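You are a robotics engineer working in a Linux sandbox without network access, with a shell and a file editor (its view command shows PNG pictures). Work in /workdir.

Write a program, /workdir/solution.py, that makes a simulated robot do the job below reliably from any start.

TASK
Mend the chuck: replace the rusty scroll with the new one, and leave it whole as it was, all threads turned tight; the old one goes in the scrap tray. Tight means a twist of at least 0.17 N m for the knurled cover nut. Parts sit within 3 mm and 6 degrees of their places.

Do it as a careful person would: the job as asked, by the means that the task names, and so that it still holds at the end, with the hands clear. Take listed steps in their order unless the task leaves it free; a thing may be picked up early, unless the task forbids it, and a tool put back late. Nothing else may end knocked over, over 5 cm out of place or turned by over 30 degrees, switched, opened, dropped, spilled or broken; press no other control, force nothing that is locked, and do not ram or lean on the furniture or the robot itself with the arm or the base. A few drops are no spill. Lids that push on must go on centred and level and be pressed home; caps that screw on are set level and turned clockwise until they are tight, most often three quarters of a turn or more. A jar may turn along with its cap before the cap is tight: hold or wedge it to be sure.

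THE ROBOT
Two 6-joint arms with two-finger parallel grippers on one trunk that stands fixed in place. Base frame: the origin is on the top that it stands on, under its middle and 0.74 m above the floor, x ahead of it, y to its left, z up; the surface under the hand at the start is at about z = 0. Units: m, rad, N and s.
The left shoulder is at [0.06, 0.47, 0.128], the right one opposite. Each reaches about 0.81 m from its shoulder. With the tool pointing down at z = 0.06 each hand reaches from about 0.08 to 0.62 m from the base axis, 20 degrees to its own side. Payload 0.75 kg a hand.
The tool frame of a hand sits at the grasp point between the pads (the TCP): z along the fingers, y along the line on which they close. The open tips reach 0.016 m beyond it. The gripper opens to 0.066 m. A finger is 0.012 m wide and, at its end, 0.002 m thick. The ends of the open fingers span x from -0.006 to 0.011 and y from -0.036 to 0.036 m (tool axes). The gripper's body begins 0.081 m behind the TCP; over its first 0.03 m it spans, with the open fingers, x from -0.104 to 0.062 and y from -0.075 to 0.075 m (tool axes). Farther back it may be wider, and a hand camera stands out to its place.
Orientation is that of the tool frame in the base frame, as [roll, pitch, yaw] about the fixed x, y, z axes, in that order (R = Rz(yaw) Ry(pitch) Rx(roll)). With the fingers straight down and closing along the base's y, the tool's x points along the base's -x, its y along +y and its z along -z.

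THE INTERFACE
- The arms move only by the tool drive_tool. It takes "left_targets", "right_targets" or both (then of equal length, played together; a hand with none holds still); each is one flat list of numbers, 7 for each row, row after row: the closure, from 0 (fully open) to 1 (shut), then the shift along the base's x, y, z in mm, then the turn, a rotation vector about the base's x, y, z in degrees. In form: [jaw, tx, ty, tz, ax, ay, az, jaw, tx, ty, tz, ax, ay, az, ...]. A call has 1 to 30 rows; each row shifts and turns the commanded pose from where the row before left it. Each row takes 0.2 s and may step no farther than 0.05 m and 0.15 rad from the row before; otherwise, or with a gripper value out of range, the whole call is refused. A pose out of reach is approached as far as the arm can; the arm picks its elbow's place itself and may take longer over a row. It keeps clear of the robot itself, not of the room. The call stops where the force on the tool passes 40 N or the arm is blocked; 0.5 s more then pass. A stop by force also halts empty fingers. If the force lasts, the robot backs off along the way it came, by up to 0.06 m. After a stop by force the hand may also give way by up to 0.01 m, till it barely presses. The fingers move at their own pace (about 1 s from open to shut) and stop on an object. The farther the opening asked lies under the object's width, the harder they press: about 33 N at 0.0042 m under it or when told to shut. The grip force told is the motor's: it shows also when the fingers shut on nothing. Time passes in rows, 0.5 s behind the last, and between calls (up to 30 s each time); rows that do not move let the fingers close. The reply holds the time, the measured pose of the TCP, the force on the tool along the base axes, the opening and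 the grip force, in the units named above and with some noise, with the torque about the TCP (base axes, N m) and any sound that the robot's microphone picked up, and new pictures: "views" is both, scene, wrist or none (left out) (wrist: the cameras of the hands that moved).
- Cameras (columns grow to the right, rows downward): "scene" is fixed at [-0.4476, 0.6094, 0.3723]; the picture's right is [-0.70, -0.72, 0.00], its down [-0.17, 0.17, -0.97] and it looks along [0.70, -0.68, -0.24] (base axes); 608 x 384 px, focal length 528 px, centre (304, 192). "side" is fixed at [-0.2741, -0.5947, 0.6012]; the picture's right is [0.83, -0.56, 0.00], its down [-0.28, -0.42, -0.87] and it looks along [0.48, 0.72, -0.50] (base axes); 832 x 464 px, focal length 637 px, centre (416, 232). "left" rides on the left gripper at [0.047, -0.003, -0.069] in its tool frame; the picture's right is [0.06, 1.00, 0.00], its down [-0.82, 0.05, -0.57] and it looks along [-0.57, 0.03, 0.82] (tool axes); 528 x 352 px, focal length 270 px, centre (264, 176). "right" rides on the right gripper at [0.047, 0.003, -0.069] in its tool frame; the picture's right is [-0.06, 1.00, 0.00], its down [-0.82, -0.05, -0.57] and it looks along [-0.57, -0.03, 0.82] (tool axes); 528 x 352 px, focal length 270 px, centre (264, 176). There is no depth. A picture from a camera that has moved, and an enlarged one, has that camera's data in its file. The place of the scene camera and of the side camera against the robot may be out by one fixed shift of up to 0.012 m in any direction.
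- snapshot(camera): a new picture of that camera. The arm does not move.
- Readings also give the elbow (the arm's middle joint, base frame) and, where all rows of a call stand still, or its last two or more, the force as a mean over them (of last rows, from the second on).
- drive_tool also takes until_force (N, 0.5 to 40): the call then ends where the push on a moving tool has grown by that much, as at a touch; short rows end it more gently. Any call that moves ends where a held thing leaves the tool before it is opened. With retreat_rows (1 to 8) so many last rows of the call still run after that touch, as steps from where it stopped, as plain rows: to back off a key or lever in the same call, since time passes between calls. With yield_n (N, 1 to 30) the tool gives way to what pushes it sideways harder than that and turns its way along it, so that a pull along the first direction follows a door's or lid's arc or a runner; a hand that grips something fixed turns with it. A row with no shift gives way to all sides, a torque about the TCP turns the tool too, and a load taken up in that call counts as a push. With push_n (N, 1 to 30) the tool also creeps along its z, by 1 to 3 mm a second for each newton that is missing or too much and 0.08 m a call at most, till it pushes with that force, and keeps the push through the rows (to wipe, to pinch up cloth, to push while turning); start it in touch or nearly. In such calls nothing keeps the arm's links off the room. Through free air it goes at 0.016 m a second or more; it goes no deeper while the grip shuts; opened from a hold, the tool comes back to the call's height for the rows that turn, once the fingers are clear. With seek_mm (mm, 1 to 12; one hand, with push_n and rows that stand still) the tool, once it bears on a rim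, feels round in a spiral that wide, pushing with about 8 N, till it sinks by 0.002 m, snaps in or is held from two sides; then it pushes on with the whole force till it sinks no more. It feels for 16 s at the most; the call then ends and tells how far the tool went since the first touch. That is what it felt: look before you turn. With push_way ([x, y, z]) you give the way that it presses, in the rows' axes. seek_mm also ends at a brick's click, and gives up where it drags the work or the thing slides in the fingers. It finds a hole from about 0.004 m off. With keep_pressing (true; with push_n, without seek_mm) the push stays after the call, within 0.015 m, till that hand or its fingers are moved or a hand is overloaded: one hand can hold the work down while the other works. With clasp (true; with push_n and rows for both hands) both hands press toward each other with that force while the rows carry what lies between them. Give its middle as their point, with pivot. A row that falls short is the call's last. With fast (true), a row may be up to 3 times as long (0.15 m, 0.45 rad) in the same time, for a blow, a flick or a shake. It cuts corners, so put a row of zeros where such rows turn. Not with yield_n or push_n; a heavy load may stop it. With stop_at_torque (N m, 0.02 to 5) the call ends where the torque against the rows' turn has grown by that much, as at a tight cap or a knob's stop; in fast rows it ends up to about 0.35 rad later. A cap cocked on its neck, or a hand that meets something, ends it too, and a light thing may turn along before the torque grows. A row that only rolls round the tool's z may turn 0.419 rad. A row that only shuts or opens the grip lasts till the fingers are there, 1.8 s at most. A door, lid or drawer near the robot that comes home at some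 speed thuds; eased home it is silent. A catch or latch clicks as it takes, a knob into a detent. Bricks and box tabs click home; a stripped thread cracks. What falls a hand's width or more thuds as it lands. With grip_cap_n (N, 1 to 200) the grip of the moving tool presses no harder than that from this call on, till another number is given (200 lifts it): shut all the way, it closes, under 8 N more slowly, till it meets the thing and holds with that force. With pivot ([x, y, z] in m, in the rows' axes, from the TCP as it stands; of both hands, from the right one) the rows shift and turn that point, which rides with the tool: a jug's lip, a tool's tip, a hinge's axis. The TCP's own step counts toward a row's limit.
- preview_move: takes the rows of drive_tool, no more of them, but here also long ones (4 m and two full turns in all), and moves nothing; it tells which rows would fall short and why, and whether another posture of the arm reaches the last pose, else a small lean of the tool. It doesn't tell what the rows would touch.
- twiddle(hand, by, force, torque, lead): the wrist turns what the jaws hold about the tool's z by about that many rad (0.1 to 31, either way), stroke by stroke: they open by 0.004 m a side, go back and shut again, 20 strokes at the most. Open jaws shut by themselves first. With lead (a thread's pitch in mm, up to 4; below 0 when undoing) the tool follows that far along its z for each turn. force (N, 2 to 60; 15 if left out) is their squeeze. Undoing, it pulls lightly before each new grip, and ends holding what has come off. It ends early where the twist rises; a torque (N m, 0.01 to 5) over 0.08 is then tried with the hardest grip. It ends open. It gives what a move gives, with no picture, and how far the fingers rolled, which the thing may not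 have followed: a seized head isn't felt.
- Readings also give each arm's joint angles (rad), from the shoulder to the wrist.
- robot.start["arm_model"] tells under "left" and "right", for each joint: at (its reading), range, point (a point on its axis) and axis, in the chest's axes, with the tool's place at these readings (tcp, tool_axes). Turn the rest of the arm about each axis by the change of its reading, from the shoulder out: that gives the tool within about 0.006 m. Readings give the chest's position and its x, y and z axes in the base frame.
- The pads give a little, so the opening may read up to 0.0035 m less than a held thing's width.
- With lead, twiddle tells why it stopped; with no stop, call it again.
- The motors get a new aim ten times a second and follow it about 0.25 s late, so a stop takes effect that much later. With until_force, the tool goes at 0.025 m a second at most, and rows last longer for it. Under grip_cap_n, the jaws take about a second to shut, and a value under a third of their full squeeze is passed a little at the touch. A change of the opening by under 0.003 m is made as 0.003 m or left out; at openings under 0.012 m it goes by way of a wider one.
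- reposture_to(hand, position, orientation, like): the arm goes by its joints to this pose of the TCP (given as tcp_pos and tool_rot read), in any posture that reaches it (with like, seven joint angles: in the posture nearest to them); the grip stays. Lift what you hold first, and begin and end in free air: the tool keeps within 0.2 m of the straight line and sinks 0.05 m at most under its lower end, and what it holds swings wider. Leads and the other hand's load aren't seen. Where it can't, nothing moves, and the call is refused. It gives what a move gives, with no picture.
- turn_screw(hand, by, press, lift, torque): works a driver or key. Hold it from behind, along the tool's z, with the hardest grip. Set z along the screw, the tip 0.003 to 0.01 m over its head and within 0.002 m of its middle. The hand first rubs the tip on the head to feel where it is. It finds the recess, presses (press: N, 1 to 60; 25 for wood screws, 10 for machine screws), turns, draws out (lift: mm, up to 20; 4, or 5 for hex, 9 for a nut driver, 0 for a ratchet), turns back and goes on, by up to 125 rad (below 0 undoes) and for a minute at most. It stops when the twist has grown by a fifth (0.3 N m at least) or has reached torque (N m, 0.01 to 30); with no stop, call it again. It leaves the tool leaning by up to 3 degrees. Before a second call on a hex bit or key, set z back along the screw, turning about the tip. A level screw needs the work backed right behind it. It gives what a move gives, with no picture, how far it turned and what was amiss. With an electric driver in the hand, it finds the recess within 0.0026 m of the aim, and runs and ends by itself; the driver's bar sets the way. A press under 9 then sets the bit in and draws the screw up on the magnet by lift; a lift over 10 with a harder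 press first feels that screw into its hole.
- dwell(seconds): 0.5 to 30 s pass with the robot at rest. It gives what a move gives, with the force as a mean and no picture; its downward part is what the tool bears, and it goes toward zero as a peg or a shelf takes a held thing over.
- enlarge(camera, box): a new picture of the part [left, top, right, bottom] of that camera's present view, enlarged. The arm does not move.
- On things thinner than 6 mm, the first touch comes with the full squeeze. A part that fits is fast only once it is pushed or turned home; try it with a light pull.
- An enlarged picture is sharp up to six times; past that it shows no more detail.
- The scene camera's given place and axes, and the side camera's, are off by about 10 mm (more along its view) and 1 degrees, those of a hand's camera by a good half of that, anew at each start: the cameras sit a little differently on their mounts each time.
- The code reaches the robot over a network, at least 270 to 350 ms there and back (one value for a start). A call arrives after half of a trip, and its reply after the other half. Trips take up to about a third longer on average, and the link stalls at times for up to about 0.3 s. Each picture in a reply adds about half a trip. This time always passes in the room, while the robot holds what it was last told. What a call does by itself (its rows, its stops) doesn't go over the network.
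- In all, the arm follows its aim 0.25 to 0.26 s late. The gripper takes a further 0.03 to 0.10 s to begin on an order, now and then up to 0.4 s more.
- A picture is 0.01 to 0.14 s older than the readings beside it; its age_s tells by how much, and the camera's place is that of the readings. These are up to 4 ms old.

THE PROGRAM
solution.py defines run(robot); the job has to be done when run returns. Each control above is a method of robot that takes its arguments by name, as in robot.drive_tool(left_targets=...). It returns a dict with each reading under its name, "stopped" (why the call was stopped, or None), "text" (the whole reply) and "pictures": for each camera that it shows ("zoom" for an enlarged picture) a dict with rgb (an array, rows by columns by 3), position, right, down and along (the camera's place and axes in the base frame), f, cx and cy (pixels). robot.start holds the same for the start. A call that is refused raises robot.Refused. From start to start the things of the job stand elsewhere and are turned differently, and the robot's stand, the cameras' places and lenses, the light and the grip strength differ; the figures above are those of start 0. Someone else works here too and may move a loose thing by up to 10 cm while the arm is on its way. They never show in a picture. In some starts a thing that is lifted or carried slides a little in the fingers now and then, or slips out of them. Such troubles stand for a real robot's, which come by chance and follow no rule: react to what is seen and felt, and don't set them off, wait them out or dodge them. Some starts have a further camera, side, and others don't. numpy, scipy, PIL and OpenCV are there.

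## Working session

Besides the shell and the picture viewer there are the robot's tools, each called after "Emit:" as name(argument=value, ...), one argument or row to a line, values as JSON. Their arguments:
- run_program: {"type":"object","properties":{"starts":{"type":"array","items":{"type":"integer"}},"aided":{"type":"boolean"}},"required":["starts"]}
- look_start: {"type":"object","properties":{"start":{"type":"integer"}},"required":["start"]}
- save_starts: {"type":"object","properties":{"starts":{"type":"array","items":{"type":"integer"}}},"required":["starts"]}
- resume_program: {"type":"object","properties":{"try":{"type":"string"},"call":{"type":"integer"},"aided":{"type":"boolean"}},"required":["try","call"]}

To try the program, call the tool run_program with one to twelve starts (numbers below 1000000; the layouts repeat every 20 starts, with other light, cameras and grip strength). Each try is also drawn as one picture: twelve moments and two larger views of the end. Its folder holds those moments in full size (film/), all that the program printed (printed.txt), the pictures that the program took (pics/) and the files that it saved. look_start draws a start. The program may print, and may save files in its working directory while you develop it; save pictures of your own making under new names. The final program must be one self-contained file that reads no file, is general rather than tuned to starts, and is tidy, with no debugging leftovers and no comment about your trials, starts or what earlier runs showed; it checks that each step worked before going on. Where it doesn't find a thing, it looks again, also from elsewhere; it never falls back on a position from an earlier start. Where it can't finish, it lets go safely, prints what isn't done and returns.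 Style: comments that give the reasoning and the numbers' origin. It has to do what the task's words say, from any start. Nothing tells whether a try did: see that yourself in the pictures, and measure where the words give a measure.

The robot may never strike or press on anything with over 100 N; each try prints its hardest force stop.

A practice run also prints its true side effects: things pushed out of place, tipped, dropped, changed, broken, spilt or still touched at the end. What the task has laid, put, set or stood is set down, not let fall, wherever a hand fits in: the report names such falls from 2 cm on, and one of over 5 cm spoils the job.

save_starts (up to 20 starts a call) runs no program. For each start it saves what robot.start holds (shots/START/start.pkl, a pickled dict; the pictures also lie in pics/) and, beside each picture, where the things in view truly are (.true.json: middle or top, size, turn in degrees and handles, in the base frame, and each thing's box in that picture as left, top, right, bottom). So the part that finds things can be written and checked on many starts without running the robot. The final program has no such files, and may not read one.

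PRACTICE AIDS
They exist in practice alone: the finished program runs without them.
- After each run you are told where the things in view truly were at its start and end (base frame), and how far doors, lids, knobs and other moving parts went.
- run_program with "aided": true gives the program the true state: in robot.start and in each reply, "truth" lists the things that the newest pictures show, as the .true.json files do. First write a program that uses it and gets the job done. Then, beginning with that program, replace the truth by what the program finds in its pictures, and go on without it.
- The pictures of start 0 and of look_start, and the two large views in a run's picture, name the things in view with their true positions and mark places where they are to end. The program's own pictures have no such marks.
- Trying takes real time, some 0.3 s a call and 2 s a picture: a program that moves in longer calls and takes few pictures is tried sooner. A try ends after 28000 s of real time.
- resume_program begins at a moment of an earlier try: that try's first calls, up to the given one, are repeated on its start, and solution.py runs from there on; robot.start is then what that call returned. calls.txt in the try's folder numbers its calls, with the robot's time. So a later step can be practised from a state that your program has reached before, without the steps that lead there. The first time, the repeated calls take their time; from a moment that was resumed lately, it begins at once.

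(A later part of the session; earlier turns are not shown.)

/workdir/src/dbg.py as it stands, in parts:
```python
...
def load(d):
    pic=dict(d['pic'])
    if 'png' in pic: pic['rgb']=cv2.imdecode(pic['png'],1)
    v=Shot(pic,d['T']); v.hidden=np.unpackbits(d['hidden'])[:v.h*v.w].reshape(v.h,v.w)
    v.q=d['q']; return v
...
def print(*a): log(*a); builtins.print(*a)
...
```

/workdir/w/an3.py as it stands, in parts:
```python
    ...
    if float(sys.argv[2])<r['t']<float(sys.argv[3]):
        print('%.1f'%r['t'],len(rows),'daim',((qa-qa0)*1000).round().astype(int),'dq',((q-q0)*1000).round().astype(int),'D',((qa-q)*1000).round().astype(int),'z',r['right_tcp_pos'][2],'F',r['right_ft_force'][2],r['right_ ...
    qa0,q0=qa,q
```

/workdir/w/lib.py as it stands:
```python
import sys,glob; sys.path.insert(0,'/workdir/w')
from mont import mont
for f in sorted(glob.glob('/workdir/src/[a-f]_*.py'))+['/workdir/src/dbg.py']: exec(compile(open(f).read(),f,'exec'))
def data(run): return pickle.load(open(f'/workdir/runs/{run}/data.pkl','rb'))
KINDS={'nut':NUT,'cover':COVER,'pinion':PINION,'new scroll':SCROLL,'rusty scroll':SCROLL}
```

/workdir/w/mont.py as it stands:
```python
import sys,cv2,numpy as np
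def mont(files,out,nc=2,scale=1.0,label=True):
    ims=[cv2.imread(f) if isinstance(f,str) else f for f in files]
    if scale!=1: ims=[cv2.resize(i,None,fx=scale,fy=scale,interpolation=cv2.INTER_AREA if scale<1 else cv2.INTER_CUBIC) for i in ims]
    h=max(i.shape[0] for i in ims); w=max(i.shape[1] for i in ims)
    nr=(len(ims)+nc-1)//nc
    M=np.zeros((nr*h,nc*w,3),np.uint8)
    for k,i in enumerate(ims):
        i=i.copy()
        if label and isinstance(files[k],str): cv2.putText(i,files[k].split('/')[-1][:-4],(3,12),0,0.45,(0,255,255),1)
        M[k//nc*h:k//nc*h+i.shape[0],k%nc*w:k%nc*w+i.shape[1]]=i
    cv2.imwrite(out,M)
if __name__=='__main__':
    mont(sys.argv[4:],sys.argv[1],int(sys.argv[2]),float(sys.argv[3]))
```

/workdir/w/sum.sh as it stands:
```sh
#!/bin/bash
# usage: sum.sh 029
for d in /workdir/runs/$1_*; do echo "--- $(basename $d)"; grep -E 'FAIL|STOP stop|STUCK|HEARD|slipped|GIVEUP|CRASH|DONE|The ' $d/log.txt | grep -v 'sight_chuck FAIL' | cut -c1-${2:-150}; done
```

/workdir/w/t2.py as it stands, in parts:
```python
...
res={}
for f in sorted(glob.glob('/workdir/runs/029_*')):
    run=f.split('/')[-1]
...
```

View /workdir/w/a.png

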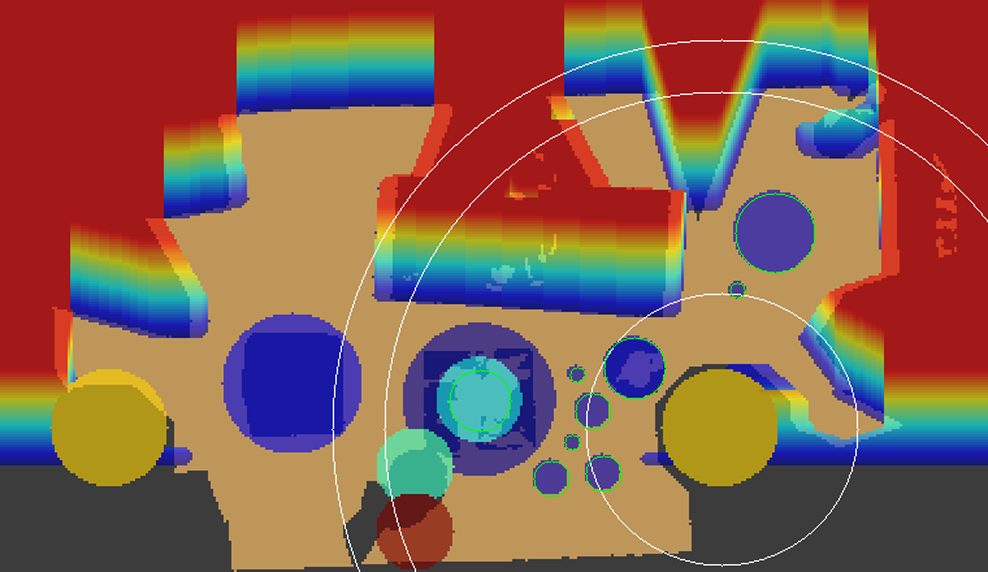

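Emit:
run_program(
  starts=[0,12,17,1,2,4,6,7,16,18,19,32],
  aided=true,
)

```text
start 0: the program ran to its end; ended at 1457 s after 857 calls; force stops 0; side effects: none; picture: runs/031_start0/film.png
truly, at the start (base frame, m): new scroll middle [0.262, -0.243, 0.016], turned 164.0 degrees; green back cover middle [0.17, 0.0, 0.1], turned -90.0 degrees; bevel pinion middle [0.226, 0.0, 0.077], turned 89.0 degrees; bevel pinion middle [0.142, 0.049, 0.077], turned -150.0 degrees; bevel pinion middle [0.142, -0.049, 0.077], turned 151.0 degrees; knurled cover nut middle [0.198, -0.048, 0.1], turned -90.0 degrees; knurled cover nut middle [0.198, 0.048, 0.1], turned -90.0 degrees; knurled cover nut middle [0.114, 0.0, 0.1], turned -90.0 degrees; scrap top [0.2, 0.28, 0.004], turned -90.0 degrees; leaflet middle [0.44, -0.061, 0.133], turned -91.0 degrees; scrap tray middle [0.2, 0.28, 0.016], turned -90.0 degrees
truly, at the end (base frame, m): new scroll middle [0.17, 0.001, 0.071], turned -97.0 degrees; green back cover middle [0.17, 0.0, 0.1], turned -90.0 degrees; bevel pinion middle [0.227, 0.001, 0.077], turned 90.0 degrees; bevel pinion middle [0.142, 0.05, 0.077], turned 29.0 degrees; bevel pinion middle [0.142, -0.05, 0.077], turned 150.0 degrees; knurled cover nut middle [0.191, -0.153, 0.008], turned 49.0 degrees; knurled cover nut middle [-0.067, 0.378, 0.011], turned -1.0 degrees; knurled cover nut middle [0.096, -0.144, 0.008], turned 111.0 degrees; rusty scroll middle [0.207, 0.284, 0.02], turned -90.0 degrees; scrap top [0.2, 0.28, 0.004], turned -90.0 degrees; scrap tray middle [0.2, 0.28, 0.016], turned -90.0 degrees; lid middle [0.55, -0.56, 0.153], turned -90.0 degrees; box of nitrile gloves middle [0.53, 0.48, 0.033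], turned -85.0 degrees; penetrating oil can middle [0.55, -0.56, 0.081], turned -90.0 degrees; leaflet middle [0.44, -0.061, 0.133], turned -91.0 degrees
GIVEUP in 15 nut : the nut is not in sight

start 12: the program ran to its end; ended at 2098 s after 1165 calls; force stops 0; side effects: none; picture: runs/031_start12/film.png
truly, at the start (base frame, m): new scroll middle [0.16, -0.34, 0.016], turned 170.0 degrees; green back cover middle [0.12, -0.1, 0.1], turned -90.0 degrees; bevel pinion middle [0.176, -0.1, 0.077], turned 89.0 degrees; bevel pinion middle [0.092, -0.051, 0.077], turned -150.0 degrees; bevel pinion middle [0.092, -0.149, 0.077], turned 151.0 degrees; knurled cover nut middle [0.148, -0.148, 0.1], turned -90.0 degrees; knurled cover nut middle [0.148, -0.052, 0.1], turned -90.0 degrees; knurled cover nut middle [0.064, -0.1, 0.1], turned -90.0 degrees; scrap top [0.15, 0.18, 0.004], turned -90.0 degrees; lid middle [0.5, -0.66, 0.153], turned -90.0 degrees; leaflet middle [0.351, -0.187, 0.133], turned -96.0 degrees; box of nitrile gloves middle [0.48, 0.38, 0.033], turned -85.0 degrees; penetrating oil can middle [0.5, -0.66, 0.081], turned -90.0 degrees
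truly, at the end (base frame, m): new scroll middle [0.12, -0.1, 0.071], turned -130.0 degrees; green back cover middle [0.121, -0.099, 0.1], turned -90.0 degrees; bevel pinion middle [0.177, -0.1, 0.077], turned 90.0 degrees; bevel pinion middle [0.092, -0.05, 0.077], turned -150.0 degrees; bevel pinion middle [0.091, -0.149, 0.077], turned -31.0 degrees; knurled cover nut middle [0.148, -0.148, 0.1], turned 12.0 degrees; knurled cover nut middle [0.148, -0.052, 0.1], turned -86.0 degrees; knurled cover nut middle [0.064, -0.1, 0.1], turned 62.0 degrees; rusty scroll middle [0.154, 0.187, 0.02], turned -90.0 degrees; scrap top [0.15, 0.18, 0.004], turned -90.0 degrees; leaflet middle [0.351, -0.187, 0.133], turned -96.0 degrees; box of nitrile gloves middle [0.48, 0.38, 0.033], turned -85.0 degrees; scrap tray middle [0.15, 0.18, 0.016], turned -90.0 degrees; lid middle [0.5, -0.66, 0.153], turned -90.0 degrees; penetrating oil can middle [0.5, -0.66, 0.081], turned -90.0 degrees
DONE 1975s real, 73 cpu

start 17: the program ran to its end; ended at 1997 s after 1112 calls; force stops 0; side effects: none; picture: runs/031_start17/film.png
truly, at the start (base frame, m): new scroll middle [0.094, -0.259, 0.016], turned 82.0 degrees; green back cover middle [0.17, -0.1, 0.1], turned -90.0 degrees; bevel pinion middle [0.226, -0.1, 0.077], turned 89.0 degrees; bevel pinion middle [0.142, -0.051, 0.077], turned -150.0 degrees; bevel pinion middle [0.142, -0.149, 0.077], turned 151.0 degrees; knurled cover nut middle [0.198, -0.148, 0.1], turned -90.0 degrees; knurled cover nut middle [0.198, -0.052, 0.1], turned -90.0 degrees; knurled cover nut middle [0.114, -0.1, 0.1], turned -90.0 degrees; scrap top [0.2, 0.18, 0.004], turned -90.0 degrees; box of nitrile gloves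 middle [0.53, 0.38, 0.033], turned -85.0 degrees; leaflet middle [0.447, -0.114, 0.133], turned -93.0 degrees; scrap tray middle [0.2, 0.18, 0.016], turned -90.0 degrees
truly, at the end (base frame, m): new scroll middle [0.17, -0.1, 0.071], turned 122.0 degrees; green back cover middle [0.17, -0.1, 0.1], turned -89.0 degrees; bevel pinion middle [0.227, -0.099, 0.077], turned 90.0 degrees; bevel pinion middle [0.142, -0.051, 0.077], turned -151.0 degrees; bevel pinion middle [0.142, -0.149, 0.077], turned 150.0 degrees; knurled cover nut middle [0.198, -0.148, 0.1], turned 168.0 degrees; knurled cover nut middle [0.198, -0.052, 0.1], turned -104.0 degrees; knurled cover nut middle [0.114, -0.1, 0.1], turned -4.0 degrees; rusty scroll middle [0.204, 0.184, 0.02], turned -90.0 degrees; scrap top [0.2, 0.18, 0.004], turned -90.0 degrees; scrap tray middle [0.2, 0.18, 0.016], turned -90.0 degrees; leaflet middle [0.447, -0.114, 0.133], turned -93.0 degrees; box of nitrile gloves middle [0.53, 0.38, 0.033], turned -85.0 degrees; lid middle [0.55, -0.66, 0.153], turned -90.0 degrees
DONE 1885s real, 68 cpu

start 1: the program ran to its end; ended at 2113 s after 1299 calls; force stops 0; side effects: none; picture: runs/031_start1/film.png
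truly, at the start (base frame, m): new scroll middle [0.202, -0.231, 0.016], turned -36.0 degrees; green back cover middle [0.17, 0.0, 0.1], turned -90.0 degrees; bevel pinion middle [0.226, 0.0, 0.077], turned 89.0 degrees; bevel pinion middle [0.142, 0.049, 0.077], turned -150.0 degrees; bevel pinion middle [0.142, -0.049, 0.077], turned 151.0 degrees; knurled cover nut middle [0.198, -0.048, 0.1], turned -90.0 degrees; knurled cover nut middle [0.198, 0.048, 0.1], turned -90.0 degrees; knurled cover nut middle [0.114, 0.0, 0.1], turned -90.0 degrees; scrap top [0.2, 0.28, 0.004], turned -90.0 degrees; leaflet middle [0.476, 0.022, 0.133], turned -77.0 degrees; scrap tray middle [0.2, 0.28, 0.016], turned -90.0 degrees
truly, at the end (base frame, m): new scroll middle [0.17, 0.0, 0.071], turned -37.0 degrees; green back cover middle [0.17, 0.0, 0.1], turned -90.0 degrees; bevel pinion middle [0.226, 0.0, 0.077], turned 90.0 degrees; bevel pinion middle [0.142, 0.05, 0.077], turned -151.0 degrees; bevel pinion middle [0.142, -0.05, 0.077], turned 150.0 degrees; knurled cover nut middle [0.198, -0.048, 0.1], turned -102.0 degrees; knurled cover nut middle [0.198, 0.048, 0.1], turned 156.0 degrees; knurled cover nut middle [0.114, 0.0, 0.1], turned -7.0 degrees; rusty scroll middle [0.203, 0.284, 0.02], turned -90.0 degrees; scrap top [0.2, 0.28, 0.004], turned -90.0 degrees; scrap tray middle [0.2, 0.28, 0.016], turned -90.0 degrees; lid middle [0.55, -0.56, 0.153], turned -90.0 degrees; penetrating oil can middle [0.55, -0.56, 0.081], turned -90.0 degrees
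DONE 2035s real, 73 cpu

start 2: the program ran to its end; ended at 1658 s after 973 calls; force stops 0; side effects: none; picture: runs/031_start2/film.png
truly, at the start (base frame, m): new scroll middle [0.183, -0.228, 0.016], turned 120.0 degrees; green back cover middle [0.17, 0.0, 0.1], turned -90.0 degrees; bevel pinion middle [0.226, 0.0, 0.077], turned 89.0 degrees; bevel pinion middle [0.142, 0.049, 0.077], turned -150.0 degrees; bevel pinion middle [0.142, -0.049, 0.077], turned 151.0 degrees; knurled cover nut middle [0.198, -0.048, 0.1], turned -90.0 degrees; knurled cover nut middle [0.198, 0.048, 0.1], turned -90.0 degrees; knurled cover nut middle [0.114, 0.0, 0.1], turned -90.0 degrees; scrap top [0.2, 0.28, 0.004], turned -90.0 degrees; leaflet middle [0.413, -0.043, 0.133], turned -98.0 degrees; scrap tray middle [0.2, 0.28, 0.016], turned -90.0 degrees
truly, at the end (base frame, m): new scroll middle [0.17, 0.0, 0.071], turned 180.0 degrees; green back cover middle [0.17, 0.001, 0.1], turned -90.0 degrees; bevel pinion middle [0.227, 0.001, 0.077], turned 90.0 degrees; bevel pinion middle [0.142, 0.049, 0.077], turned -150.0 degrees; bevel pinion middle [0.141, -0.048, 0.077], turned 150.0 degrees; knurled cover nut middle [0.038, -0.144, 0.008], turned 50.0 degrees; knurled cover nut middle [0.198, 0.048, 0.1], turned 9.0 degrees; knurled cover nut middle [0.103, -0.121, 0.011], turned -133.0 degrees; rusty scroll middle [0.206, 0.285, 0.02], turned -89.0 degrees; scrap top [0.2, 0.28, 0.004], turned -90.0 degrees; scrap tray middle [0.2, 0.28, 0.016], turned -90.0 degrees; lid middle [0.55, -0.56, 0.153], turned -90.0 degrees; box of nitrile gloves middle [0.53, 0.48, 0.033], turned -85.0 degrees; penetrating oil can middle [0.55, -0.56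, 0.081], turned -90.0 degrees; leaflet middle [0.413, -0.043, 0.133], turned -98.0 degrees
The nut slipped out of the fingers.
The nut slipped out of the fingers.
GIVEUP in 16 nut : the nut is not in sight

start 4: the program ran to its end; ended at 2084 s after 1178 calls; force stops 0; side effects: none; picture: runs/031_start4/film.png
truly, at the start (base frame, m): new scroll middle [0.233, -0.188, 0.016], turned 141.0 degrees; green back cover middle [0.17, -0.05, 0.1], turned -90.0 degrees; bevel pinion middle [0.226, -0.05, 0.077], turned 89.0 degrees; bevel pinion middle [0.142, -0.001, 0.077], turned -150.0 degrees; bevel pinion middle [0.142, -0.099, 0.077], turned 151.0 degrees; knurled cover nut middle [0.198, -0.098, 0.1], turned -90.0 degrees; knurled cover nut middle [0.198, -0.002, 0.1], turned -90.0 degrees; knurled cover nut middle [0.114, -0.05, 0.1], turned -90.0 degrees; scrap top [0.2, 0.23, 0.004], turned -90.0 degrees; leaflet middle [0.459, -0.068, 0.133], turned -80.0 degrees; scrap tray middle [0.2, 0.23, 0.016], turned -90.0 degrees; lid middle [0.55, -0.61, 0.153], turned -90.0 degrees; box of nitrile gloves middle [0.53, 0.43, 0.033], turned -85.0 degrees
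truly, at the end (base frame, m): new scroll middle [0.17, -0.05, 0.071], turned -178.0 degrees; green back cover middle [0.17, -0.049, 0.1], turned -90.0 degrees; bevel pinion middle [0.227, -0.05, 0.077], turned -90.0 degrees; bevel pinion middle [0.142, 0.0, 0.077], turned 30.0 degrees; bevel pinion middle [0.142, -0.1, 0.077], turned 150.0 degrees; knurled cover nut middle [0.198, -0.098, 0.1], turned -62.0 degrees; knurled cover nut middle [0.198, -0.002, 0.1], turned -112.0 degrees; knurled cover nut middle [0.114, -0.05, 0.1], turned 127.0 degrees; rusty scroll middle [0.207, 0.232, 0.02], turned -90.0 degrees; scrap top [0.2, 0.23, 0.004], turned -90.0 degrees; scrap tray middle [0.2, 0.23, 0.016], turned -90.0 degrees; box of nitrile gloves middle [0.53, 0.43, 0.033], turned -85.0 degrees; lid middle [0.55, -0.61, 0.153], turned -90.0 degrees; leaflet middle [0.459, -0.068, 0.133], turned -80.0 degrees; penetrating oil can middle [0.55, -0.61, 0.081], turned -90.0 degrees
DONE 1986s real, 69 cpu

start 6: the program ran to its end; ended at 2304 s after 1307 calls; force stops 0; side effects: none; picture: runs/031_start6/film.png
truly, at the start (base frame, m): new scroll middle [0.197, -0.258, 0.016], turned -77.0 degrees; green back cover middle [0.17, -0.05, 0.1], turned -90.0 degrees; bevel pinion middle [0.226, -0.05, 0.077], turned 89.0 degrees; bevel pinion middle [0.142, -0.001, 0.077], turned -150.0 degrees; bevel pinion middle [0.142, -0.099, 0.077], turned 151.0 degrees; knurled cover nut middle [0.198, -0.098, 0.1], turned -90.0 degrees; knurled cover nut middle [0.198, -0.002, 0.1], turned -90.0 degrees; knurled cover nut middle [0.114, -0.05, 0.1], turned -90.0 degrees; scrap top [0.2, 0.23, 0.004], turned -90.0 degrees; leaflet middle [0.457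, -0.157, 0.133], turned -109.0 degrees; scrap tray middle [0.2, 0.23, 0.016], turned -90.0 degrees; lid middle [0.55, -0.61, 0.153], turned -90.0 degrees
truly, at the end (base frame, m): new scroll middle [0.17, -0.05, 0.071], turned -17.0 degrees; green back cover middle [0.17, -0.049, 0.1], turned -90.0 degrees; bevel pinion middle [0.227, -0.05, 0.077], turned -90.0 degrees; bevel pinion middle [0.142, 0.0, 0.077], turned 29.0 degrees; bevel pinion middle [0.142, -0.099, 0.077], turned 150.0 degrees; knurled cover nut middle [0.198, -0.098, 0.1], turned -65.0 degrees; knurled cover nut middle [0.198, -0.002, 0.1], turned 21.0 degrees; knurled cover nut middle [0.114, -0.05, 0.1], turned 47.0 degrees; rusty scroll middle [0.207, 0.234, 0.02], turned -90.0 degrees; scrap top [0.2, 0.23, 0.004], turned -90.0 degrees; scrap tray middle [0.2, 0.23, 0.016], turned -90.0 degrees; box of nitrile gloves middle [0.53, 0.43, 0.033], turned -85.0 degrees; leaflet middle [0.457, -0.157, 0.133], turned -109.0 degrees; lid middle [0.55, -0.61, 0.153], turned -90.0 degrees; penetrating oil can middle [0.55, -0.61, 0.081], turned -90.0 degrees
DONE 2292s real, 71 cpu

start 7: the program ran to its end; ended at 1063 s after 582 calls; force stops 0; side effects: none; picture: runs/031_start7/film.png
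truly, at the start (base frame, m): new scroll middle [0.143, -0.202, 0.016], turned 15.0 degrees; green back cover middle [0.17, 0.0, 0.1], turned -90.0 degrees; bevel pinion middle [0.226, 0.0, 0.077], turned 89.0 degrees; bevel pinion middle [0.142, 0.049, 0.077], turned -150.0 degrees; bevel pinion middle [0.142, -0.049, 0.077], turned 151.0 degrees; knurled cover nut middle [0.198, -0.048, 0.1], turned -90.0 degrees; knurled cover nut middle [0.198, 0.048, 0.1], turned -90.0 degrees; knurled cover nut middle [0.114, 0.0, 0.1], turned -90.0 degrees; scrap top [0.2, 0.28, 0.004], turned -90.0 degrees; leaflet middle [0.42, -0.051, 0.133], turned -93.0 degrees; scrap tray middle [0.2, 0.28, 0.016], turned -90.0 degrees
truly, at the end (base frame, m): new scroll middle [0.143, -0.202, 0.016], turned 15.0 degrees; green back cover middle [0.24, -0.303, 0.012], turned -120.0 degrees; bevel pinion middle [0.033, -0.207, 0.009], turned 100.0 degrees; bevel pinion middle [0.348, -0.36, 0.009], turned 50.0 degrees; bevel pinion middle [0.275, -0.42, 0.009], turned 137.0 degrees; knurled cover nut middle [0.268, -0.187, 0.008], turned 51.0 degrees; knurled cover nut middle [0.23, -0.142, 0.008], turned 80.0 degrees; knurled cover nut middle [0.069, -0.144, 0.008], turned -11.0 degrees; rusty scroll middle [0.168, 0.002, 0.103], turned -89.0 degrees; scrap top [0.2, 0.28, 0.004], turned -90.0 degrees; scrap tray middle [0.2, 0.28, 0.016], turned -90.0 degrees; lid middle [0.55, -0.56, 0.153], turned -90.0 degrees; box of nitrile gloves middle [0.53, 0.48, 0.033], turned -85.0 degrees; penetrating oil can middle [0.55, -0.56, 0.081], turned -90.0 degrees; leaflet middle [0.42, -0.051, 0.133], turned -93.0 degrees
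The rusty scroll slipped out of the fingers.
GIVEUP in 9 put the rusty scroll in the tray : the rusty scroll is not in sight

start 16: the program ran to its end; ended at 1839 s after 1101 calls; force stops 0; side effects: none; picture: runs/031_start16/film.png
truly, at the start (base frame, m): new scroll middle [0.223, -0.261, 0.016], turned -87.0 degrees; green back cover middle [0.17, -0.05, 0.1], turned -90.0 degrees; bevel pinion middle [0.226, -0.05, 0.077], turned 89.0 degrees; bevel pinion middle [0.142, -0.001, 0.077], turned -150.0 degrees; bevel pinion middle [0.142, -0.099, 0.077], turned 151.0 degrees; knurled cover nut middle [0.198, -0.098, 0.1], turned -90.0 degrees; knurled cover nut middle [0.198, -0.002, 0.1], turned -90.0 degrees; knurled cover nut middle [0.115, -0.05, 0.1], turned -90.0 degrees; scrap top [0.2, 0.23, 0.004], turned -90.0 degrees; leaflet middle [0.439, -0.027, 0.133], turned -102.0 degrees; scrap tray middle [0.2, 0.23, 0.016], turned -90.0 degrees; lid middle [0.55, -0.61, 0.153], turned -90.0 degrees
truly, at the end (base frame, m): new scroll middle [0.17, -0.05, 0.071], turned -47.0 degrees; green back cover middle [0.17, -0.05, 0.1], turned 150.0 degrees; bevel pinion middle [0.227, -0.05, 0.077], turned 90.0 degrees; bevel pinion middle [0.142, 0.0, 0.077], turned -151.0 degrees; bevel pinion middle [0.141, -0.099, 0.077], turned 150.0 degrees; knurled cover nut middle [0.198, -0.098, 0.1], turned 14.0 degrees; knurled cover nut middle [0.198, -0.002, 0.1], turned -4.0 degrees; knurled cover nut middle [0.115, -0.05, 0.1], turned 115.0 degrees; rusty scroll middle [0.2, 0.23, 0.02], turned -90.0 degrees; scrap top [0.2, 0.23, 0.004], turned -90.0 degrees; scrap tray middle [0.2, 0.23, 0.016], turned -90.0 degrees; box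 of nitrile gloves middle [0.53, 0.43, 0.033], turned -85.0 degrees; lid middle [0.55, -0.61, 0.153], turned -90.0 degrees; penetrating oil can middle [0.55, -0.61, 0.081], turned -90.0 degrees; leaflet middle [0.439, -0.027, 0.133], turned -102.0 degrees
DONE 1875s real, 69 cpu

start 18: the program ran to its end; ended at 1933 s after 1111 calls; force stops 0; side effects: none; picture: runs/031_start18/film.png
truly, at the start (base frame, m): new scroll middle [0.181, -0.22, 0.016], turned -99.0 degrees; green back cover middle [0.17, 0.0, 0.1], turned -90.0 degrees; bevel pinion middle [0.226, 0.0, 0.077], turned 89.0 degrees; bevel pinion middle [0.142, 0.049, 0.077], turned -150.0 degrees; bevel pinion middle [0.142, -0.049, 0.077], turned 151.0 degrees; knurled cover nut middle [0.198, -0.048, 0.1], turned -90.0 degrees; knurled cover nut middle [0.198, 0.048, 0.1], turned -90.0 degrees; knurled cover nut middle [0.114, 0.0, 0.1], turned -90.0 degrees; scrap top [0.2, 0.28, 0.004], turned -90.0 degrees; leaflet middle [0.421, 0.057, 0.133], turned -85.0 degrees; scrap tray middle [0.2, 0.28, 0.016], turned -90.0 degrees; box of nitrile gloves middle [0.53, 0.48, 0.033], turned -85.0 degrees
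truly, at the end (base frame, m): new scroll middle [0.171, 0.0, 0.071], turned -36.0 degrees; green back cover middle [0.17, 0.0, 0.1], turned -90.0 degrees; bevel pinion middle [0.227, 0.001, 0.077], turned 90.0 degrees; bevel pinion middle [0.141, 0.049, 0.077], turned -150.0 degrees; bevel pinion middle [0.142, -0.049, 0.077], turned 149.0 degrees; knurled cover nut middle [0.198, -0.048, 0.1], turned 168.0 degrees; knurled cover nut middle [0.198, 0.048, 0.1], turned -84.0 degrees; knurled cover nut middle [0.114, 0.0, 0.1], turned -14.0 degrees; rusty scroll middle [0.204, 0.284, 0.02], turned -89.0 degrees; scrap top [0.2, 0.28, 0.004], turned -90.0 degrees; scrap tray middle [0.2, 0.28, 0.016], turned -90.0 degrees; lid middle [0.55, -0.56, 0.153], turned -90.0 degrees; box of nitrile gloves middle [0.53, 0.48, 0.033], turned -85.0 degrees; leaflet middle [0.421, 0.057, 0.133], turned -85.0 degrees; penetrating oil can middle [0.55, -0.56, 0.081], turned -90.0 degrees
DONE 1958s real, 66 cpu

start 19: the program ran to its end; ended at 1461 s after 861 calls; force stops 0; side effects: none; picture: runs/031_start19/film.png
truly, at the start (base frame, m): new scroll middle [0.175, -0.273, 0.016], turned -128.0 degrees; green back cover middle [0.17, 0.0, 0.1], turned -90.0 degrees; bevel pinion middle [0.226, 0.0, 0.077], turned 89.0 degrees; bevel pinion middle [0.142, 0.049, 0.077], turned -150.0 degrees; bevel pinion middle [0.142, -0.049, 0.077], turned 151.0 degrees; knurled cover nut middle [0.198, -0.048, 0.1], turned -90.0 degrees; knurled cover nut middle [0.198, 0.048, 0.1], turned -90.0 degrees; knurled cover nut middle [0.114, 0.0, 0.1], turned -90.0 degrees; scrap top [0.2, 0.28, 0.004], turned -90.0 degrees; leaflet middle [0.468, 0.065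, 0.133], turned -76.0 degrees; scrap tray middle [0.2, 0.28, 0.016], turned -90.0 degrees
truly, at the end (base frame, m): new scroll middle [0.17, 0.0, 0.071], turned -125.0 degrees; green back cover middle [0.17, 0.0, 0.1], turned -90.0 degrees; bevel pinion middle [0.227, 0.0, 0.077], turned 90.0 degrees; bevel pinion middle [0.142, 0.05, 0.077], turned -150.0 degrees; bevel pinion middle [0.142, -0.048, 0.077], turned 150.0 degrees; knurled cover nut middle [0.245, -0.135, 0.008], turned 77.0 degrees; knurled cover nut middle [0.19, 0.102, 0.012], turned -8.0 degrees; knurled cover nut middle [0.109, -0.145, 0.008], turned 106.0 degrees; rusty scroll middle [0.206, 0.283, 0.02], turned -90.0 degrees; scrap top [0.2, 0.28, 0.004], turned -90.0 degrees; scrap tray middle [0.2, 0.28, 0.016], turned -90.0 degrees; lid middle [0.55, -0.56, 0.153], turned -90.0 degrees; penetrating oil can middle [0.55, -0.56, 0.081], turned -90.0 degrees; box of nitrile gloves middle [0.53, 0.48, 0.033], turned -85.0 degrees; leaflet middle [0.468, 0.065, 0.133], turned -76.0 degrees
GIVEUP in 15 nut : the nut is not in sight

start 32: the program ran to its end; ended at 2012 s after 1141 calls; force stops 0; side effects: none; picture: runs/031_start32/film.png
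truly, at the start (base frame, m): new scroll middle [0.16, -0.34, 0.016], turned 170.0 degrees; green back cover middle [0.12, -0.1, 0.1], turned -90.0 degrees; bevel pinion middle [0.176, -0.1, 0.077], turned 89.0 degrees; bevel pinion middle [0.092, -0.051, 0.077], turned -150.0 degrees; bevel pinion middle [0.092, -0.149, 0.077], turned 151.0 degrees; knurled cover nut middle [0.148, -0.148, 0.1], turned -90.0 degrees; knurled cover nut middle [0.148, -0.052, 0.1], turned -90.0 degrees; knurled cover nut middle [0.065, -0.1, 0.1], turned -90.0 degrees; scrap top [0.15, 0.18, 0.004], turned -90.0 degrees; leaflet middle [0.351, -0.187, 0.133], turned -95.0 degrees; box of nitrile gloves middle [0.48, 0.38, 0.033], turned -85.0 degrees
truly, at the end (base frame, m): new scroll middle [0.12, -0.1, 0.071], turned -130.0 degrees; green back cover middle [0.12, -0.099, 0.1], turned -90.0 degrees; bevel pinion middle [0.176, -0.099, 0.077], turned 90.0 degrees; bevel pinion middle [0.092, -0.051, 0.077], turned -150.0 degrees; bevel pinion middle [0.092, -0.149, 0.077], turned 150.0 degrees; knurled cover nut middle [0.148, -0.148, 0.1], turned -106.0 degrees; knurled cover nut middle [0.148, -0.052, 0.1], turned -42.0 degrees; knurled cover nut middle [0.065, -0.1, 0.1], turned 46.0 degrees; rusty scroll middle [0.153, 0.184, 0.02], turned -91.0 degrees; scrap top [0.15, 0.18, 0.004], turned -90.0 degrees; leaflet middle [0.35, -0.187, 0.133], turned -96.0 degrees; box of nitrile gloves middle [0.48, 0.38, 0.033], turned -85.0 degrees; scrap tray middle [0.15, 0.18, 0.016], turned -90.0 degrees; lid middle [0.5, -0.66, 0.153], turned -90.0 degrees; penetrating oil can middle [0.5, -0.66, 0.081], turned -90.0 degrees
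DONE 2012s real, 72 cpu
```

```bash
cd /workdir && bash w/sum.sh 031 165 | grep -v DONE | head -90
```

```text
--- 031_start0
 1370 #822    regrip FAIL
 1370 #822  run_down FAIL
 1381 #827   inspect nut FAIL pic66 s0.22/104 [189.3 56.6 92.0 y3 t0.0] true [ 191 -153    8] y49 t0 d
 1451 #855  GIVEUP in 15 nut : the nut is not in sight
--- 031_start1
 1200 #711  enter FAIL
 1222 #730  enter FAIL
 1243 #745  enter FAIL
--- 031_start12
 1073 #577   descend FAIL e[-1.4 -0.1 30.3  0.3  0.8  1.8] F[1.  0.5 2. ]
 1073 #577  pick FAIL w0.0627 g0
 1098 #593   descend FAIL e[-0.8 -1.6 32.   0.4 -0.5 -4. ] F[-1.6 -0.4  1.6]
 1098 #593  pick FAIL w0.0627 g0
--- 031_start16
--- 031_start17
--- 031_start18
--- 031_start19
 1161 #676  enter FAIL
 1338 #798     HEARD thud
 1375 #826    regrip FAIL
 1375 #826  run_down FAIL
 1386 #831   inspect nut FAIL pic67 s0.38/104 [197.0 55.0 92.0 y-2 t0.0] true [190 102  12] y-8 t90 d
 1456 #859  GIVEUP in 15 nut : the nut is not in sight
--- 031_start2
  515 #279   STOP stopped in row 20 (right hand): the held thing left the tool; the commanded pose is now the measured one
  515 #279  The nut slipped out of the fingers.
 1561 #932   STOP stopped in row 14 (right hand): the held thing left the tool; the commanded pose is now the measured one
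 1561 #932  The nut slipped out of the fingers.
 1568 #937   inspect nut FAIL pic70 s0.36/104 [88.9 -96.4 0.0 y-149 t0.0] true [ 103 -121   11] y-133 t56 d
 1600 #951   inspect nut FAIL pic74 s0.38/104 [93.5 -120.6 0.0 y-0 t0.0] true [ 103 -121   11] y-133 t56 d
 1639 #967   inspect nut FAIL pic79 s0.43/104 [93.6 -121.7 0.0 y0 t0.0] true [ 103 -121   11] y-133 t56 d
 1652 #971  GIVEUP in 16 nut : the nut is not in sight
--- 031_start32
  804 #440  set_down FAIL
 1065 #587   descend FAIL e[-1.2 -1.3 33.1  0.6 -0.2 -6.1] F[1.1 0.  0.8]
 1065 #587  pick FAIL w0.0629 g0
--- 031_start4
 1084 #598  enter FAIL
 1117 #614  enter FAIL
--- 031_start6
 1955 #1112  run_down FAIL
--- 031_start7
 1007 #558  The rusty scroll slipped out of the fingers.
 1014 #563   inspect rusty scroll FAIL pic39 s0.29/167 [156.0 4.2 55.5 y2 t0.0] true [168   2 103] y-89 t1 d
 1050 #579  GIVEUP in 9 put the rusty scroll in the tray : the rusty scroll is not in sight
```

```bash
cd /workdir && for s in 0 19; do sed -n '/== 15/,$p' runs/031_start$s/log.txt | cut -c1-170 | head -24; done
```

```text
 1283 #764  == 15 nut cp call 764
 1290 #767   inspect nut ok pic63 s0.86/104 [249.2 -121.1 -0.2 y63 t0.0] true [ 249 -132    8] y77 t0 d[ 0.3 -1.1 -0.2]
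 1303 #779    measure_held pic64 s0.72/76 rel [ 1.8  0.  18.1] 0.8 [248.6 -122.7 23.3 y63 t1.0] true [ 249 -133   30] y77 t0
 1313 #782   measure_held pic65 s0.72/76 rel [ 1.1  0.  18.7] 1.3 [190.1 56.1 128.9 y-97 t1.2] true [198  48 137] y-83 t0
 1328 #795   touch e[ 0.  -0.2  7.8] Fz 1.1
 1328 #795  enter ok
 1370 #822    regrip FAIL
 1370 #822  run_down FAIL
 1381 #827   inspect nut FAIL pic66 s0.22/104 [189.3 56.6 92.0 y3 t0.0] true [ 191 -153    8] y49 t0 d
 1451 #855  GIVEUP in 15 nut : the nut is not in sight
 1282 #760  == 15 nut cp call 760
 1289 #763   inspect nut ok pic64 s0.70/104 [321.6 -23.1 -1.6 y-152 t0.1] true [324 -28   8] y-130 t0 d[ 0.2  0.8 -1.6]
 1303 #776    measure_held pic65 s0.67/76 rel [ 1.1  0.  24.6] 0.5 [321.0 -22.8 15.7 y-152 t0.6] true [323 -27  24] y-132 t1
 1312 #779   measure_held pic66 s0.71/76 rel [ 0.9  0.  24.6] 1.1 [197.4 55.3 134.6 y9 t1.8] true [198  49 143] y28 t1
 1333 #796   touch e[0.9 0.  8. ] Fz -0.1
 1333 #796  enter ok
 1338 #798     HEARD thud
 1375 #826    regrip FAIL
 1375 #826  run_down FAIL
 1386 #831   inspect nut FAIL pic67 s0.38/104 [197.0 55.0 92.0 y-2 t0.0] true [190 102  12] y-8 t90 d
 1456 #859  GIVEUP in 15 nut : the nut is not in sight
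```

```bash
cd /workdir && cat w/calls.py; python3 w/calls.py 031_start0 1313 1342 | cut -c1-200; python3 w/calls.py 031_start19 1318 1342 | cut -c1-200
```

```text
exec(open('/workdir/w/lib.py').read())
D,kw=pickle.load(open(f'/workdir/runs/{sys.argv[1]}/data.pkl','rb'))
t0,t1=float(sys.argv[2]),float(sys.argv[3]); s=sys.argv[4] if len(sys.argv)>4 else 'right'
for n,k,r in kw['calls']:
    if n in('snapshot','enlarge') or not t0<=r['t']<=t1: continue
    rows=np.array(k.get(s+'_targets',[0]*7)).reshape(-1,7)
    print('%.1f'%r['t'],len(rows),'j%.2f'%rows[-1,0],rows[:,1:].sum(0).round(1),{a:b for a,b in k.items() if 'targets' not in a and b} or '',(np.array(r[s+'_tcp_pos'])*1000).round(1),'q5',r[s+'_joint angles'][6],'F',r[s+'_ft_force'],'Tz',r[s+'_torque'][2],'w',r[s+'_gripper_width'],r[s+'_gripper_force'],(r['stopped'] or '')[11:90],r.get('heard',''))
1314.3 1 j1.00 [-0.5  0.1 -3.8  1.  -0.7  0.1]  [199.7  42.  142.4] q5 -2.843 F [3.7, 10.7, 1.4] Tz -0.07 w 0.023 32.7  
1315.4 1 j1.00 [-1.6 -2.6 -1.4  0.6 -0.2 -0.5]  [196.9  39.2 137.7] q5 -2.843 F [5.6, 13.3, 2.1] Tz 0.11 w 0.023 32.9  
1316.4 1 j1.00 [ 2.2  0.  -2.5  0.4  0.1 -0.8]  [196.9  39.5 135.1] q5 -2.833 F [4.5, 14.4, 1.1] Tz 0.08 w 0.023 33.1  
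1317.4 1 j1.00 [  1.3   0.3 -11.   -0.8   0.4   0.1]  [196.9  39.4 129.1] q5 -2.833 F [3.7, 10.0, 1.4] Tz 0.08 w 0.023 33.0  
1318.5 1 j1.00 [ 1.2  0.   0.  -0.   0.1  0.1]  [196.8  37.7 130.4] q5 -2.833 F [-2.9, -8.9, -3.7] Tz -0.1 w 0.023 32.6  
1319.5 1 j1.00 [ 1.7  1.6 -1.3  0.3 -0.4  0.1]  [197.5  39.3 130.8] q5 -2.834 F [-2.1, -5.6, -1.5] Tz -0.1 w 0.023 32.7  
1320.5 1 j1.00 [ 0.6  0.2 -1.6 -0.1 -0.1  0.1]  [199.9  38.9 130.7] q5 -2.838 F [-3.0, -8.1, -1.8] Tz -0.06 w 0.023 32.7  
1321.6 1 j1.00 [-2.2  0.6 -1.6 -0.2 -0.1 -0. ]  [200.9  39.3 130.5] q5 -2.84 F [-2.5, -7.3, -1.3] Tz 0.03 w 0.023 33.1  
1322.6 1 j1.00 [-3.  -0.2 -1.4 -0.4  0.2  0.1]  [198.8  40.2 130.2] q5 -2.836 F [1.0, 2.5, 2.0] Tz 0.09 w 0.023 33.0  
1323.7 1 j1.00 [-1.  -0.8 -1.1 -0.4  0.3  0. ]  [198.2  40.  129.5] q5 -2.836 F [-0.1, 0.9, 0.8] Tz 0.04 w 0.023 33.2  
1324.7 1 j1.00 [-0.2 -0.5 -0.4 -0.3  0.2 -0. ]  [197.8  39.7 129. ] q5 -2.836 F [0.2, 0.9, 2.2] Tz 0.04 w 0.023 32.8  
1326.0 7 j1.00 [ -0.2  -1.8 -17.5  -0.7   0.2  -0.3] {'until_force': 6} [196.9  37.6 124.2] q5 -2.834 F [-2.1, -0.5, -1.7] Tz -0.05 w 0.023 33.1 row 2 (right hand): the force on the tool changed by as
1327.5 5 j1.00 [ 1.2  1.9 -8.5  0.7 -0.3 -0.2] {'until_force': 6} [198.1  39.3 123.5] q5 -2.834 F [2.7, 7.5, 1.1] Tz 0.0 w 0.023 33.1 row 3 (right hand): the force on the tool changed by as much as wa
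1334.5 15 j1.00 [   0.     0.     0.   -25.2   10.2 -321.8] {'fast': True, 'stop_at_torque': 0.12} [198.1  41.1 125. ] q5 2.782 F [3.6, 12.7, 5.4] Tz 0.08 w 0.023 33.4  
1336.2 2 j0.36 [0. 0. 0. 0. 0. 0.]  [197.9  40.1 124.9] q5 2.793 F [1.2, 4.2, 0.7] Tz 0.08 w 0.0421 0.0  
1337.6 3 j0.36 [ 1.4  1.8 27.3 -0.6 -0.8  0.5]  [201.3  38.8 152.9] q5 2.8 F [-3.1, -10.3, -3.6] Tz -0.03 w 0.0421 0.1  
1341.6 15 j0.36 [  0.    0.    0.   24.  -12.  319.9] {'fast': True} [201.   42.1 146.9] q5 -2.789 F [2.2, 7.0, 0.1] Tz -0.08 w 0.0421 0.0  
1318.8 1 j1.00 [-0.3  0.  -2.1 -0.3  0.2  0. ]  [189.   54.6 129.5] q5 -2.78 F [-3.3, -11.2, -2.8] Tz -0.05 w 0.0227 33.1  
1319.8 1 j1.00 [ 0.2  1.6  1.4  0.5 -0.1  0.3]  [188.3  55.9 130. ] q5 -2.78 F [-4.1, -12.8, -3.5] Tz -0.08 w 0.0227 32.8  
1320.9 1 j1.00 [ 0.6 -2.2  4.5  0.3 -0.3  0.1]  [189.4  56.7 130.4] q5 -2.78 F [1.2, 7.4, 0.9] Tz 0.0 w 0.0227 33.0  
1321.9 1 j1.00 [-0.5 -0.5  0.4  0.   0.1  0.1]  [188.4  55.3 127.8] q5 -2.789 F [2.6, 11.1, 2.1] Tz -0.05 w 0.0227 33.7  
1323.0 1 j1.00 [ 1.1  1.   4.8  0.5 -0.2 -0.4]  [188.9  55.3 128. ] q5 -2.789 F [3.1, 11.7, 0.0] Tz 0.02 w 0.0227 33.5  
1324.0 1 j1.00 [ 0.1  0.7  2.8  0.3 -0.1 -0.3]  [190.1  56.2 129.8] q5 -2.777 F [2.9, 10.5, -0.7] Tz 0.06 w 0.0227 33.1  
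1325.0 1 j1.00 [-1.   0.   1.  -0.   0.2  0.3]  [188.5  55.3 131.4] q5 -2.777 F [-0.1, -2.6, -3.5] Tz -0.07 w 0.0227 32.9  
1326.0 1 j1.00 [ 1.   1.4 -8.1 -0.6 -0.1  0.3]  [189.7  58.2 131.5] q5 -2.784 F [0.7, 3.8, -0.1] Tz -0.05 w 0.0227 32.6  
1327.6 8 j1.00 [ -0.9  -3.5 -18.6  -1.2   0.3  -0.1] {'until_force': 6} [189.6  55.5 130.3] q5 -2.784 F [-3.1, -7.2, -1.5] Tz -0.01 w 0.0227 33.4 row 3 (right hand): the force on the tool changed by a
1329.2 7 j1.00 [ -0.4   0.7 -13.    0.1   0.   -0.1] {'until_force': 6} [189.4  55.5 128.8] q5 -2.784 F [-2.1, -10.4, -4.3] Tz -0.01 w 0.0227 32.6 row 4 (right hand): the force on the tool changed by 
1331.4 6 j1.00 [ -0.2   0.8 -11.5   0.1   0.1  -0.1] {'until_force': 6} [189.8  56.  125.7] q5 -2.784 F [-2.1, -10.7, -3.3] Tz 0.01 w 0.0227 32.6 row 6 (right hand): the force on the tool changed by a
1333.1 5 j1.00 [-0.6  0.2 -8.4 -0.1  0.1 -0.1] {'until_force': 6} [190.1  56.2 125.3] q5 -2.784 F [-0.3, -0.5, -0.1] Tz 0.04 w 0.0227 32.8 row 4 (right hand): the force on the tool changed by as much 
1336.9 15 j1.00 [   0.     0.     0.     0.5   27.3 -318.9] {'fast': True, 'stop_at_torque': 0.12} [189.3  59.1 125.8] q5 2.787 F [2.6, 10.8, 3.5] Tz 0.05 w 0.0227 33.0  
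1338.5 2 j0.36 [0. 0. 0. 0. 0. 0.]  [189.1  58.2 125.8] q5 2.794 F [-0.3, -0.7, -1.2] Tz 0.06 w 0.0418 0.1  thud
1340.0 3 j0.36 [ 1.3  0.8 15.4 -0.7 -0.2  0.1]  [190.   56.6 142.9] q5 2.794 F [-3.7, -13.0, -3.4] Tz 0.04 w 0.0418 0.1  
```

```bash
cd /workdir && python3 - <<'E'
exec(open('/workdir/w/lib.py').read())
import collections,re
cnt=collections.Counter()
for f in sorted(glob.glob('/workdir/runs/029_*')+glob.glob('/workdir/runs/031_*')):
    D,kw=data(f.split('/')[-1]); C=kw['calls']
    for i,(n,k,r) in enumerate(C):
        if 'seek_mm' in k:
            dz=(r['right_tcp_pos'][2]-C[i-1][2]['right_tcp_pos'][2])*1000
            print(f.split('/')[-1],k['seek_mm'],'t%.0f dt%.0f dz%.1f'%(r['t'],r['t']-C[i-1][2]['t'],dz),re.sub(r'\(right hand\)|stopped in row|the commanded pose is now the measured one','',str(r['stopped']))[:170])
E
```

```text
029_start11 4 t1075 dt4 dz-32.8  10 : it sank and bears again, or is held from two sides; 
029_start17 4 t1082 dt9 dz-14.5  10 : it sank and bears again, or is held from two sides; 
029_start3 3 t1357 dt18 dz-5.4 None
029_start8 4 t984 dt9 dz-33.1  10 : it sank and bears again, or is held from two sides; 
029_start8 3 t1249 dt18 dz-7.3 None
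029_start9 3 t1308 dt18 dz-1.4 None
029_start9 3 t1332 dt10 dz-3.5  10 : it sank and bears again, or is held from two sides; 
031_start0 4 t1057 dt9 dz-32.8  10 : it sank and bears again, or is held from two sides; 
031_start1 4 t1064 dt10 dz-33.1  10 : it sank and bears again, or is held from two sides; 
031_start1 3 t1483 dt12 dz-8.2  10 : it sank and bears again, or is held from two sides; 
031_start18 4 t1060 dt18 dz-4.3 None
031_start18 3 t1365 dt18 dz-3.1 None
031_start19 4 t1047 dt18 dz-3.6 None
031_start4 4 t1080 dt8 dz-13.4  10 : it sank and bears again, or is held from two sides; 
031_start4 4 t1113 dt13 dz-13.7  10 : it sank and bears again, or is held from two sides; 
031_start4 3 t1440 dt18 dz-6.4 None
```

```bash
cd /workdir && python3 - <<'E'
exec(open('/workdir/w/lib.py').read())
ims=[]
for run,I in (('031_start2',(70,71,74,79)),('031_start19',(67,68,69)),('031_start7',(39,40))):
    D,kw=data(run)
    for i in I:
        d=D[i]; v=load(d); im=np.ascontiguousarray(v.rgb[...,::-1]); cv2.putText(im,'%s %d %s'%(run[4:],i,d['tag']),(3,16),0,0.6,(0,255,255),2); ims.append(im)
mont(ims,'/workdir/w/a.png',3,1.0)
E
python3 w/calls.py 031_start2 1550 1562 | cut -c1-170;python3 w/calls.py 031_start2 508 516 | cut -c1-170; python3 w/calls.py 031_start7 995 1008 left | cut -c1-170
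```

```text
1551.2 2 j1.00 [0. 0. 0. 0. 0. 0.]  [  90.4 -139.7   16.5] q5 1.749 F [1.1, -5.1, -0.4] Tz -0.05 w 0.0228 32.8  
1552.2 1 j1.00 [ 0.2  1.6  9.7  1.  -0.1 -0. ]  [  90.5 -142.5   18.5] q5 1.747 F [0.6, 0.9, -4.5] Tz -0.02 w 0.0228 33.1  
1553.2 1 j1.00 [ 0.   2.2  9.2  0.5  0.  -0.4]  [  90.2 -140.9   26.5] q5 1.747 F [0.8, -0.9, -5.0] Tz 0.1 w 0.0228 33.0  
1554.3 1 j1.00 [ 0.3  1.1  8.   0.  -0.  -0.2]  [  90.5 -139.6   35.8] q5 1.747 F [0.6, -0.9, -4.6] Tz 0.04 w 0.0228 33.4  
1555.3 1 j1.00 [ 0.1  0.2  3.7  0.1 -0.  -0.1]  [  90.  -139.5   38.5] q5 1.747 F [0.8, -0.9, -4.5] Tz 0.12 w 0.0228 32.9  
1560.8 30 j1.00 [  9.7  68.1 192.8  -3.3  -6.5 129.8]  [ 94.5 -93.   70.6] q5 0.354 F [0.6, 3.6, -0.2] Tz 0.05 w 0.0 25.5 row 14 (right hand): the held thing left the too
509.8 30 j1.00 [  -9.1  -65.8  125.9    2.1   10.8 -118.6]  [102.2 -51.  278.3] q5 -0.716 F [0.8, 10.3, 4.8] Tz 0.12 w 0.0232 33.3  
515.0 30 j1.00 [  -9.9  -74.1 -237.1    0.7   10.2 -150.2]  [ 96.3 -95.8  65.7] q5 0.709 F [1.0, 3.0, 0.8] Tz 0.01 w 0.0 26.2 row 20 (right hand): the held thing left the
995.1 1 j0.05 [ 1.1 -1.6  4.4 -0.3 -0.3 -0.1]  [178.4   8.   86.5] q5 -0.049 F [-0.9, -0.2, -1.3] Tz 0.13 w 0.063 0.0  
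996.2 1 j0.05 [-1.8 -1.7  3.1 -0.3 -0.2 -0. ]  [179.    7.3  88.6] q5 -0.049 F [0.8, -0.3, -2.0] Tz 0.0 w 0.063 0.1  
997.3 1 j0.05 [-0.9 -1.2  0.9 -0.4 -0.1  0. ]  [179.4   6.7  89. ] q5 -0.049 F [-0.1, 1.6, -2.4] Tz -0.09 w 0.063 0.0  
998.4 1 j0.05 [-2.2 -0.3  0.5 -0.1  0.3  0.1]  [178.5   6.1  89.2] q5 -0.045 F [1.5, -3.0, -1.7] Tz -0.07 w 0.063 0.1  
1000.1 2 j1.00 [0. 0. 0. 0. 0. 0.]  [177.    5.9  89.4] q5 -0.045 F [-0.7, 1.5, -0.3] Tz -0.04 w 0.0493 33.4  
1001.2 1 j1.00 [-0.1  0.4  4.   0.   0.  -0. ]  [177.    6.2  89.5] q5 -0.045 F [0.7, 1.4, -2.2] Tz -0.05 w 0.0493 33.1  
1002.4 1 j1.00 [-0.1  0.3 10.9 -0.1 -0.  -0. ]  [177.6   6.3  95.7] q5 -0.045 F [0.7, 0.5, -11.0] Tz -0.1 w 0.0493 32.8  
1003.4 1 j1.00 [-0.7  0.2 11.7 -0.5 -0.1 -0. ]  [177.7   6.3 101.5] q5 -0.042 F [1.6, -2.9, -10.3] Tz -0.07 w 0.0493 32.7  
1004.5 1 j1.00 [-0.9  0.3 13.1 -0.8 -0.  -0.3]  [177.7   6.8 113.2] q5 -0.042 F [2.0, -4.1, -12.0] Tz 0.03 w 0.0493 32.9  
1005.6 1 j1.00 [-0.8 -0.1  8.3 -0.2  0.  -0.2]  [177.3   7.3 121.8] q5 -0.042 F [0.6, -2.4, -9.7] Tz 0.02 w 0.0493 33.4  
1006.7 1 j1.00 [-0.6  0.1  6.7 -0.1  0.  -0.2]  [176.    7.5 136.8] q5 -0.047 F [-0.4, 0.6, -3.7] Tz 0.09 w 0.05 0.0  
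```

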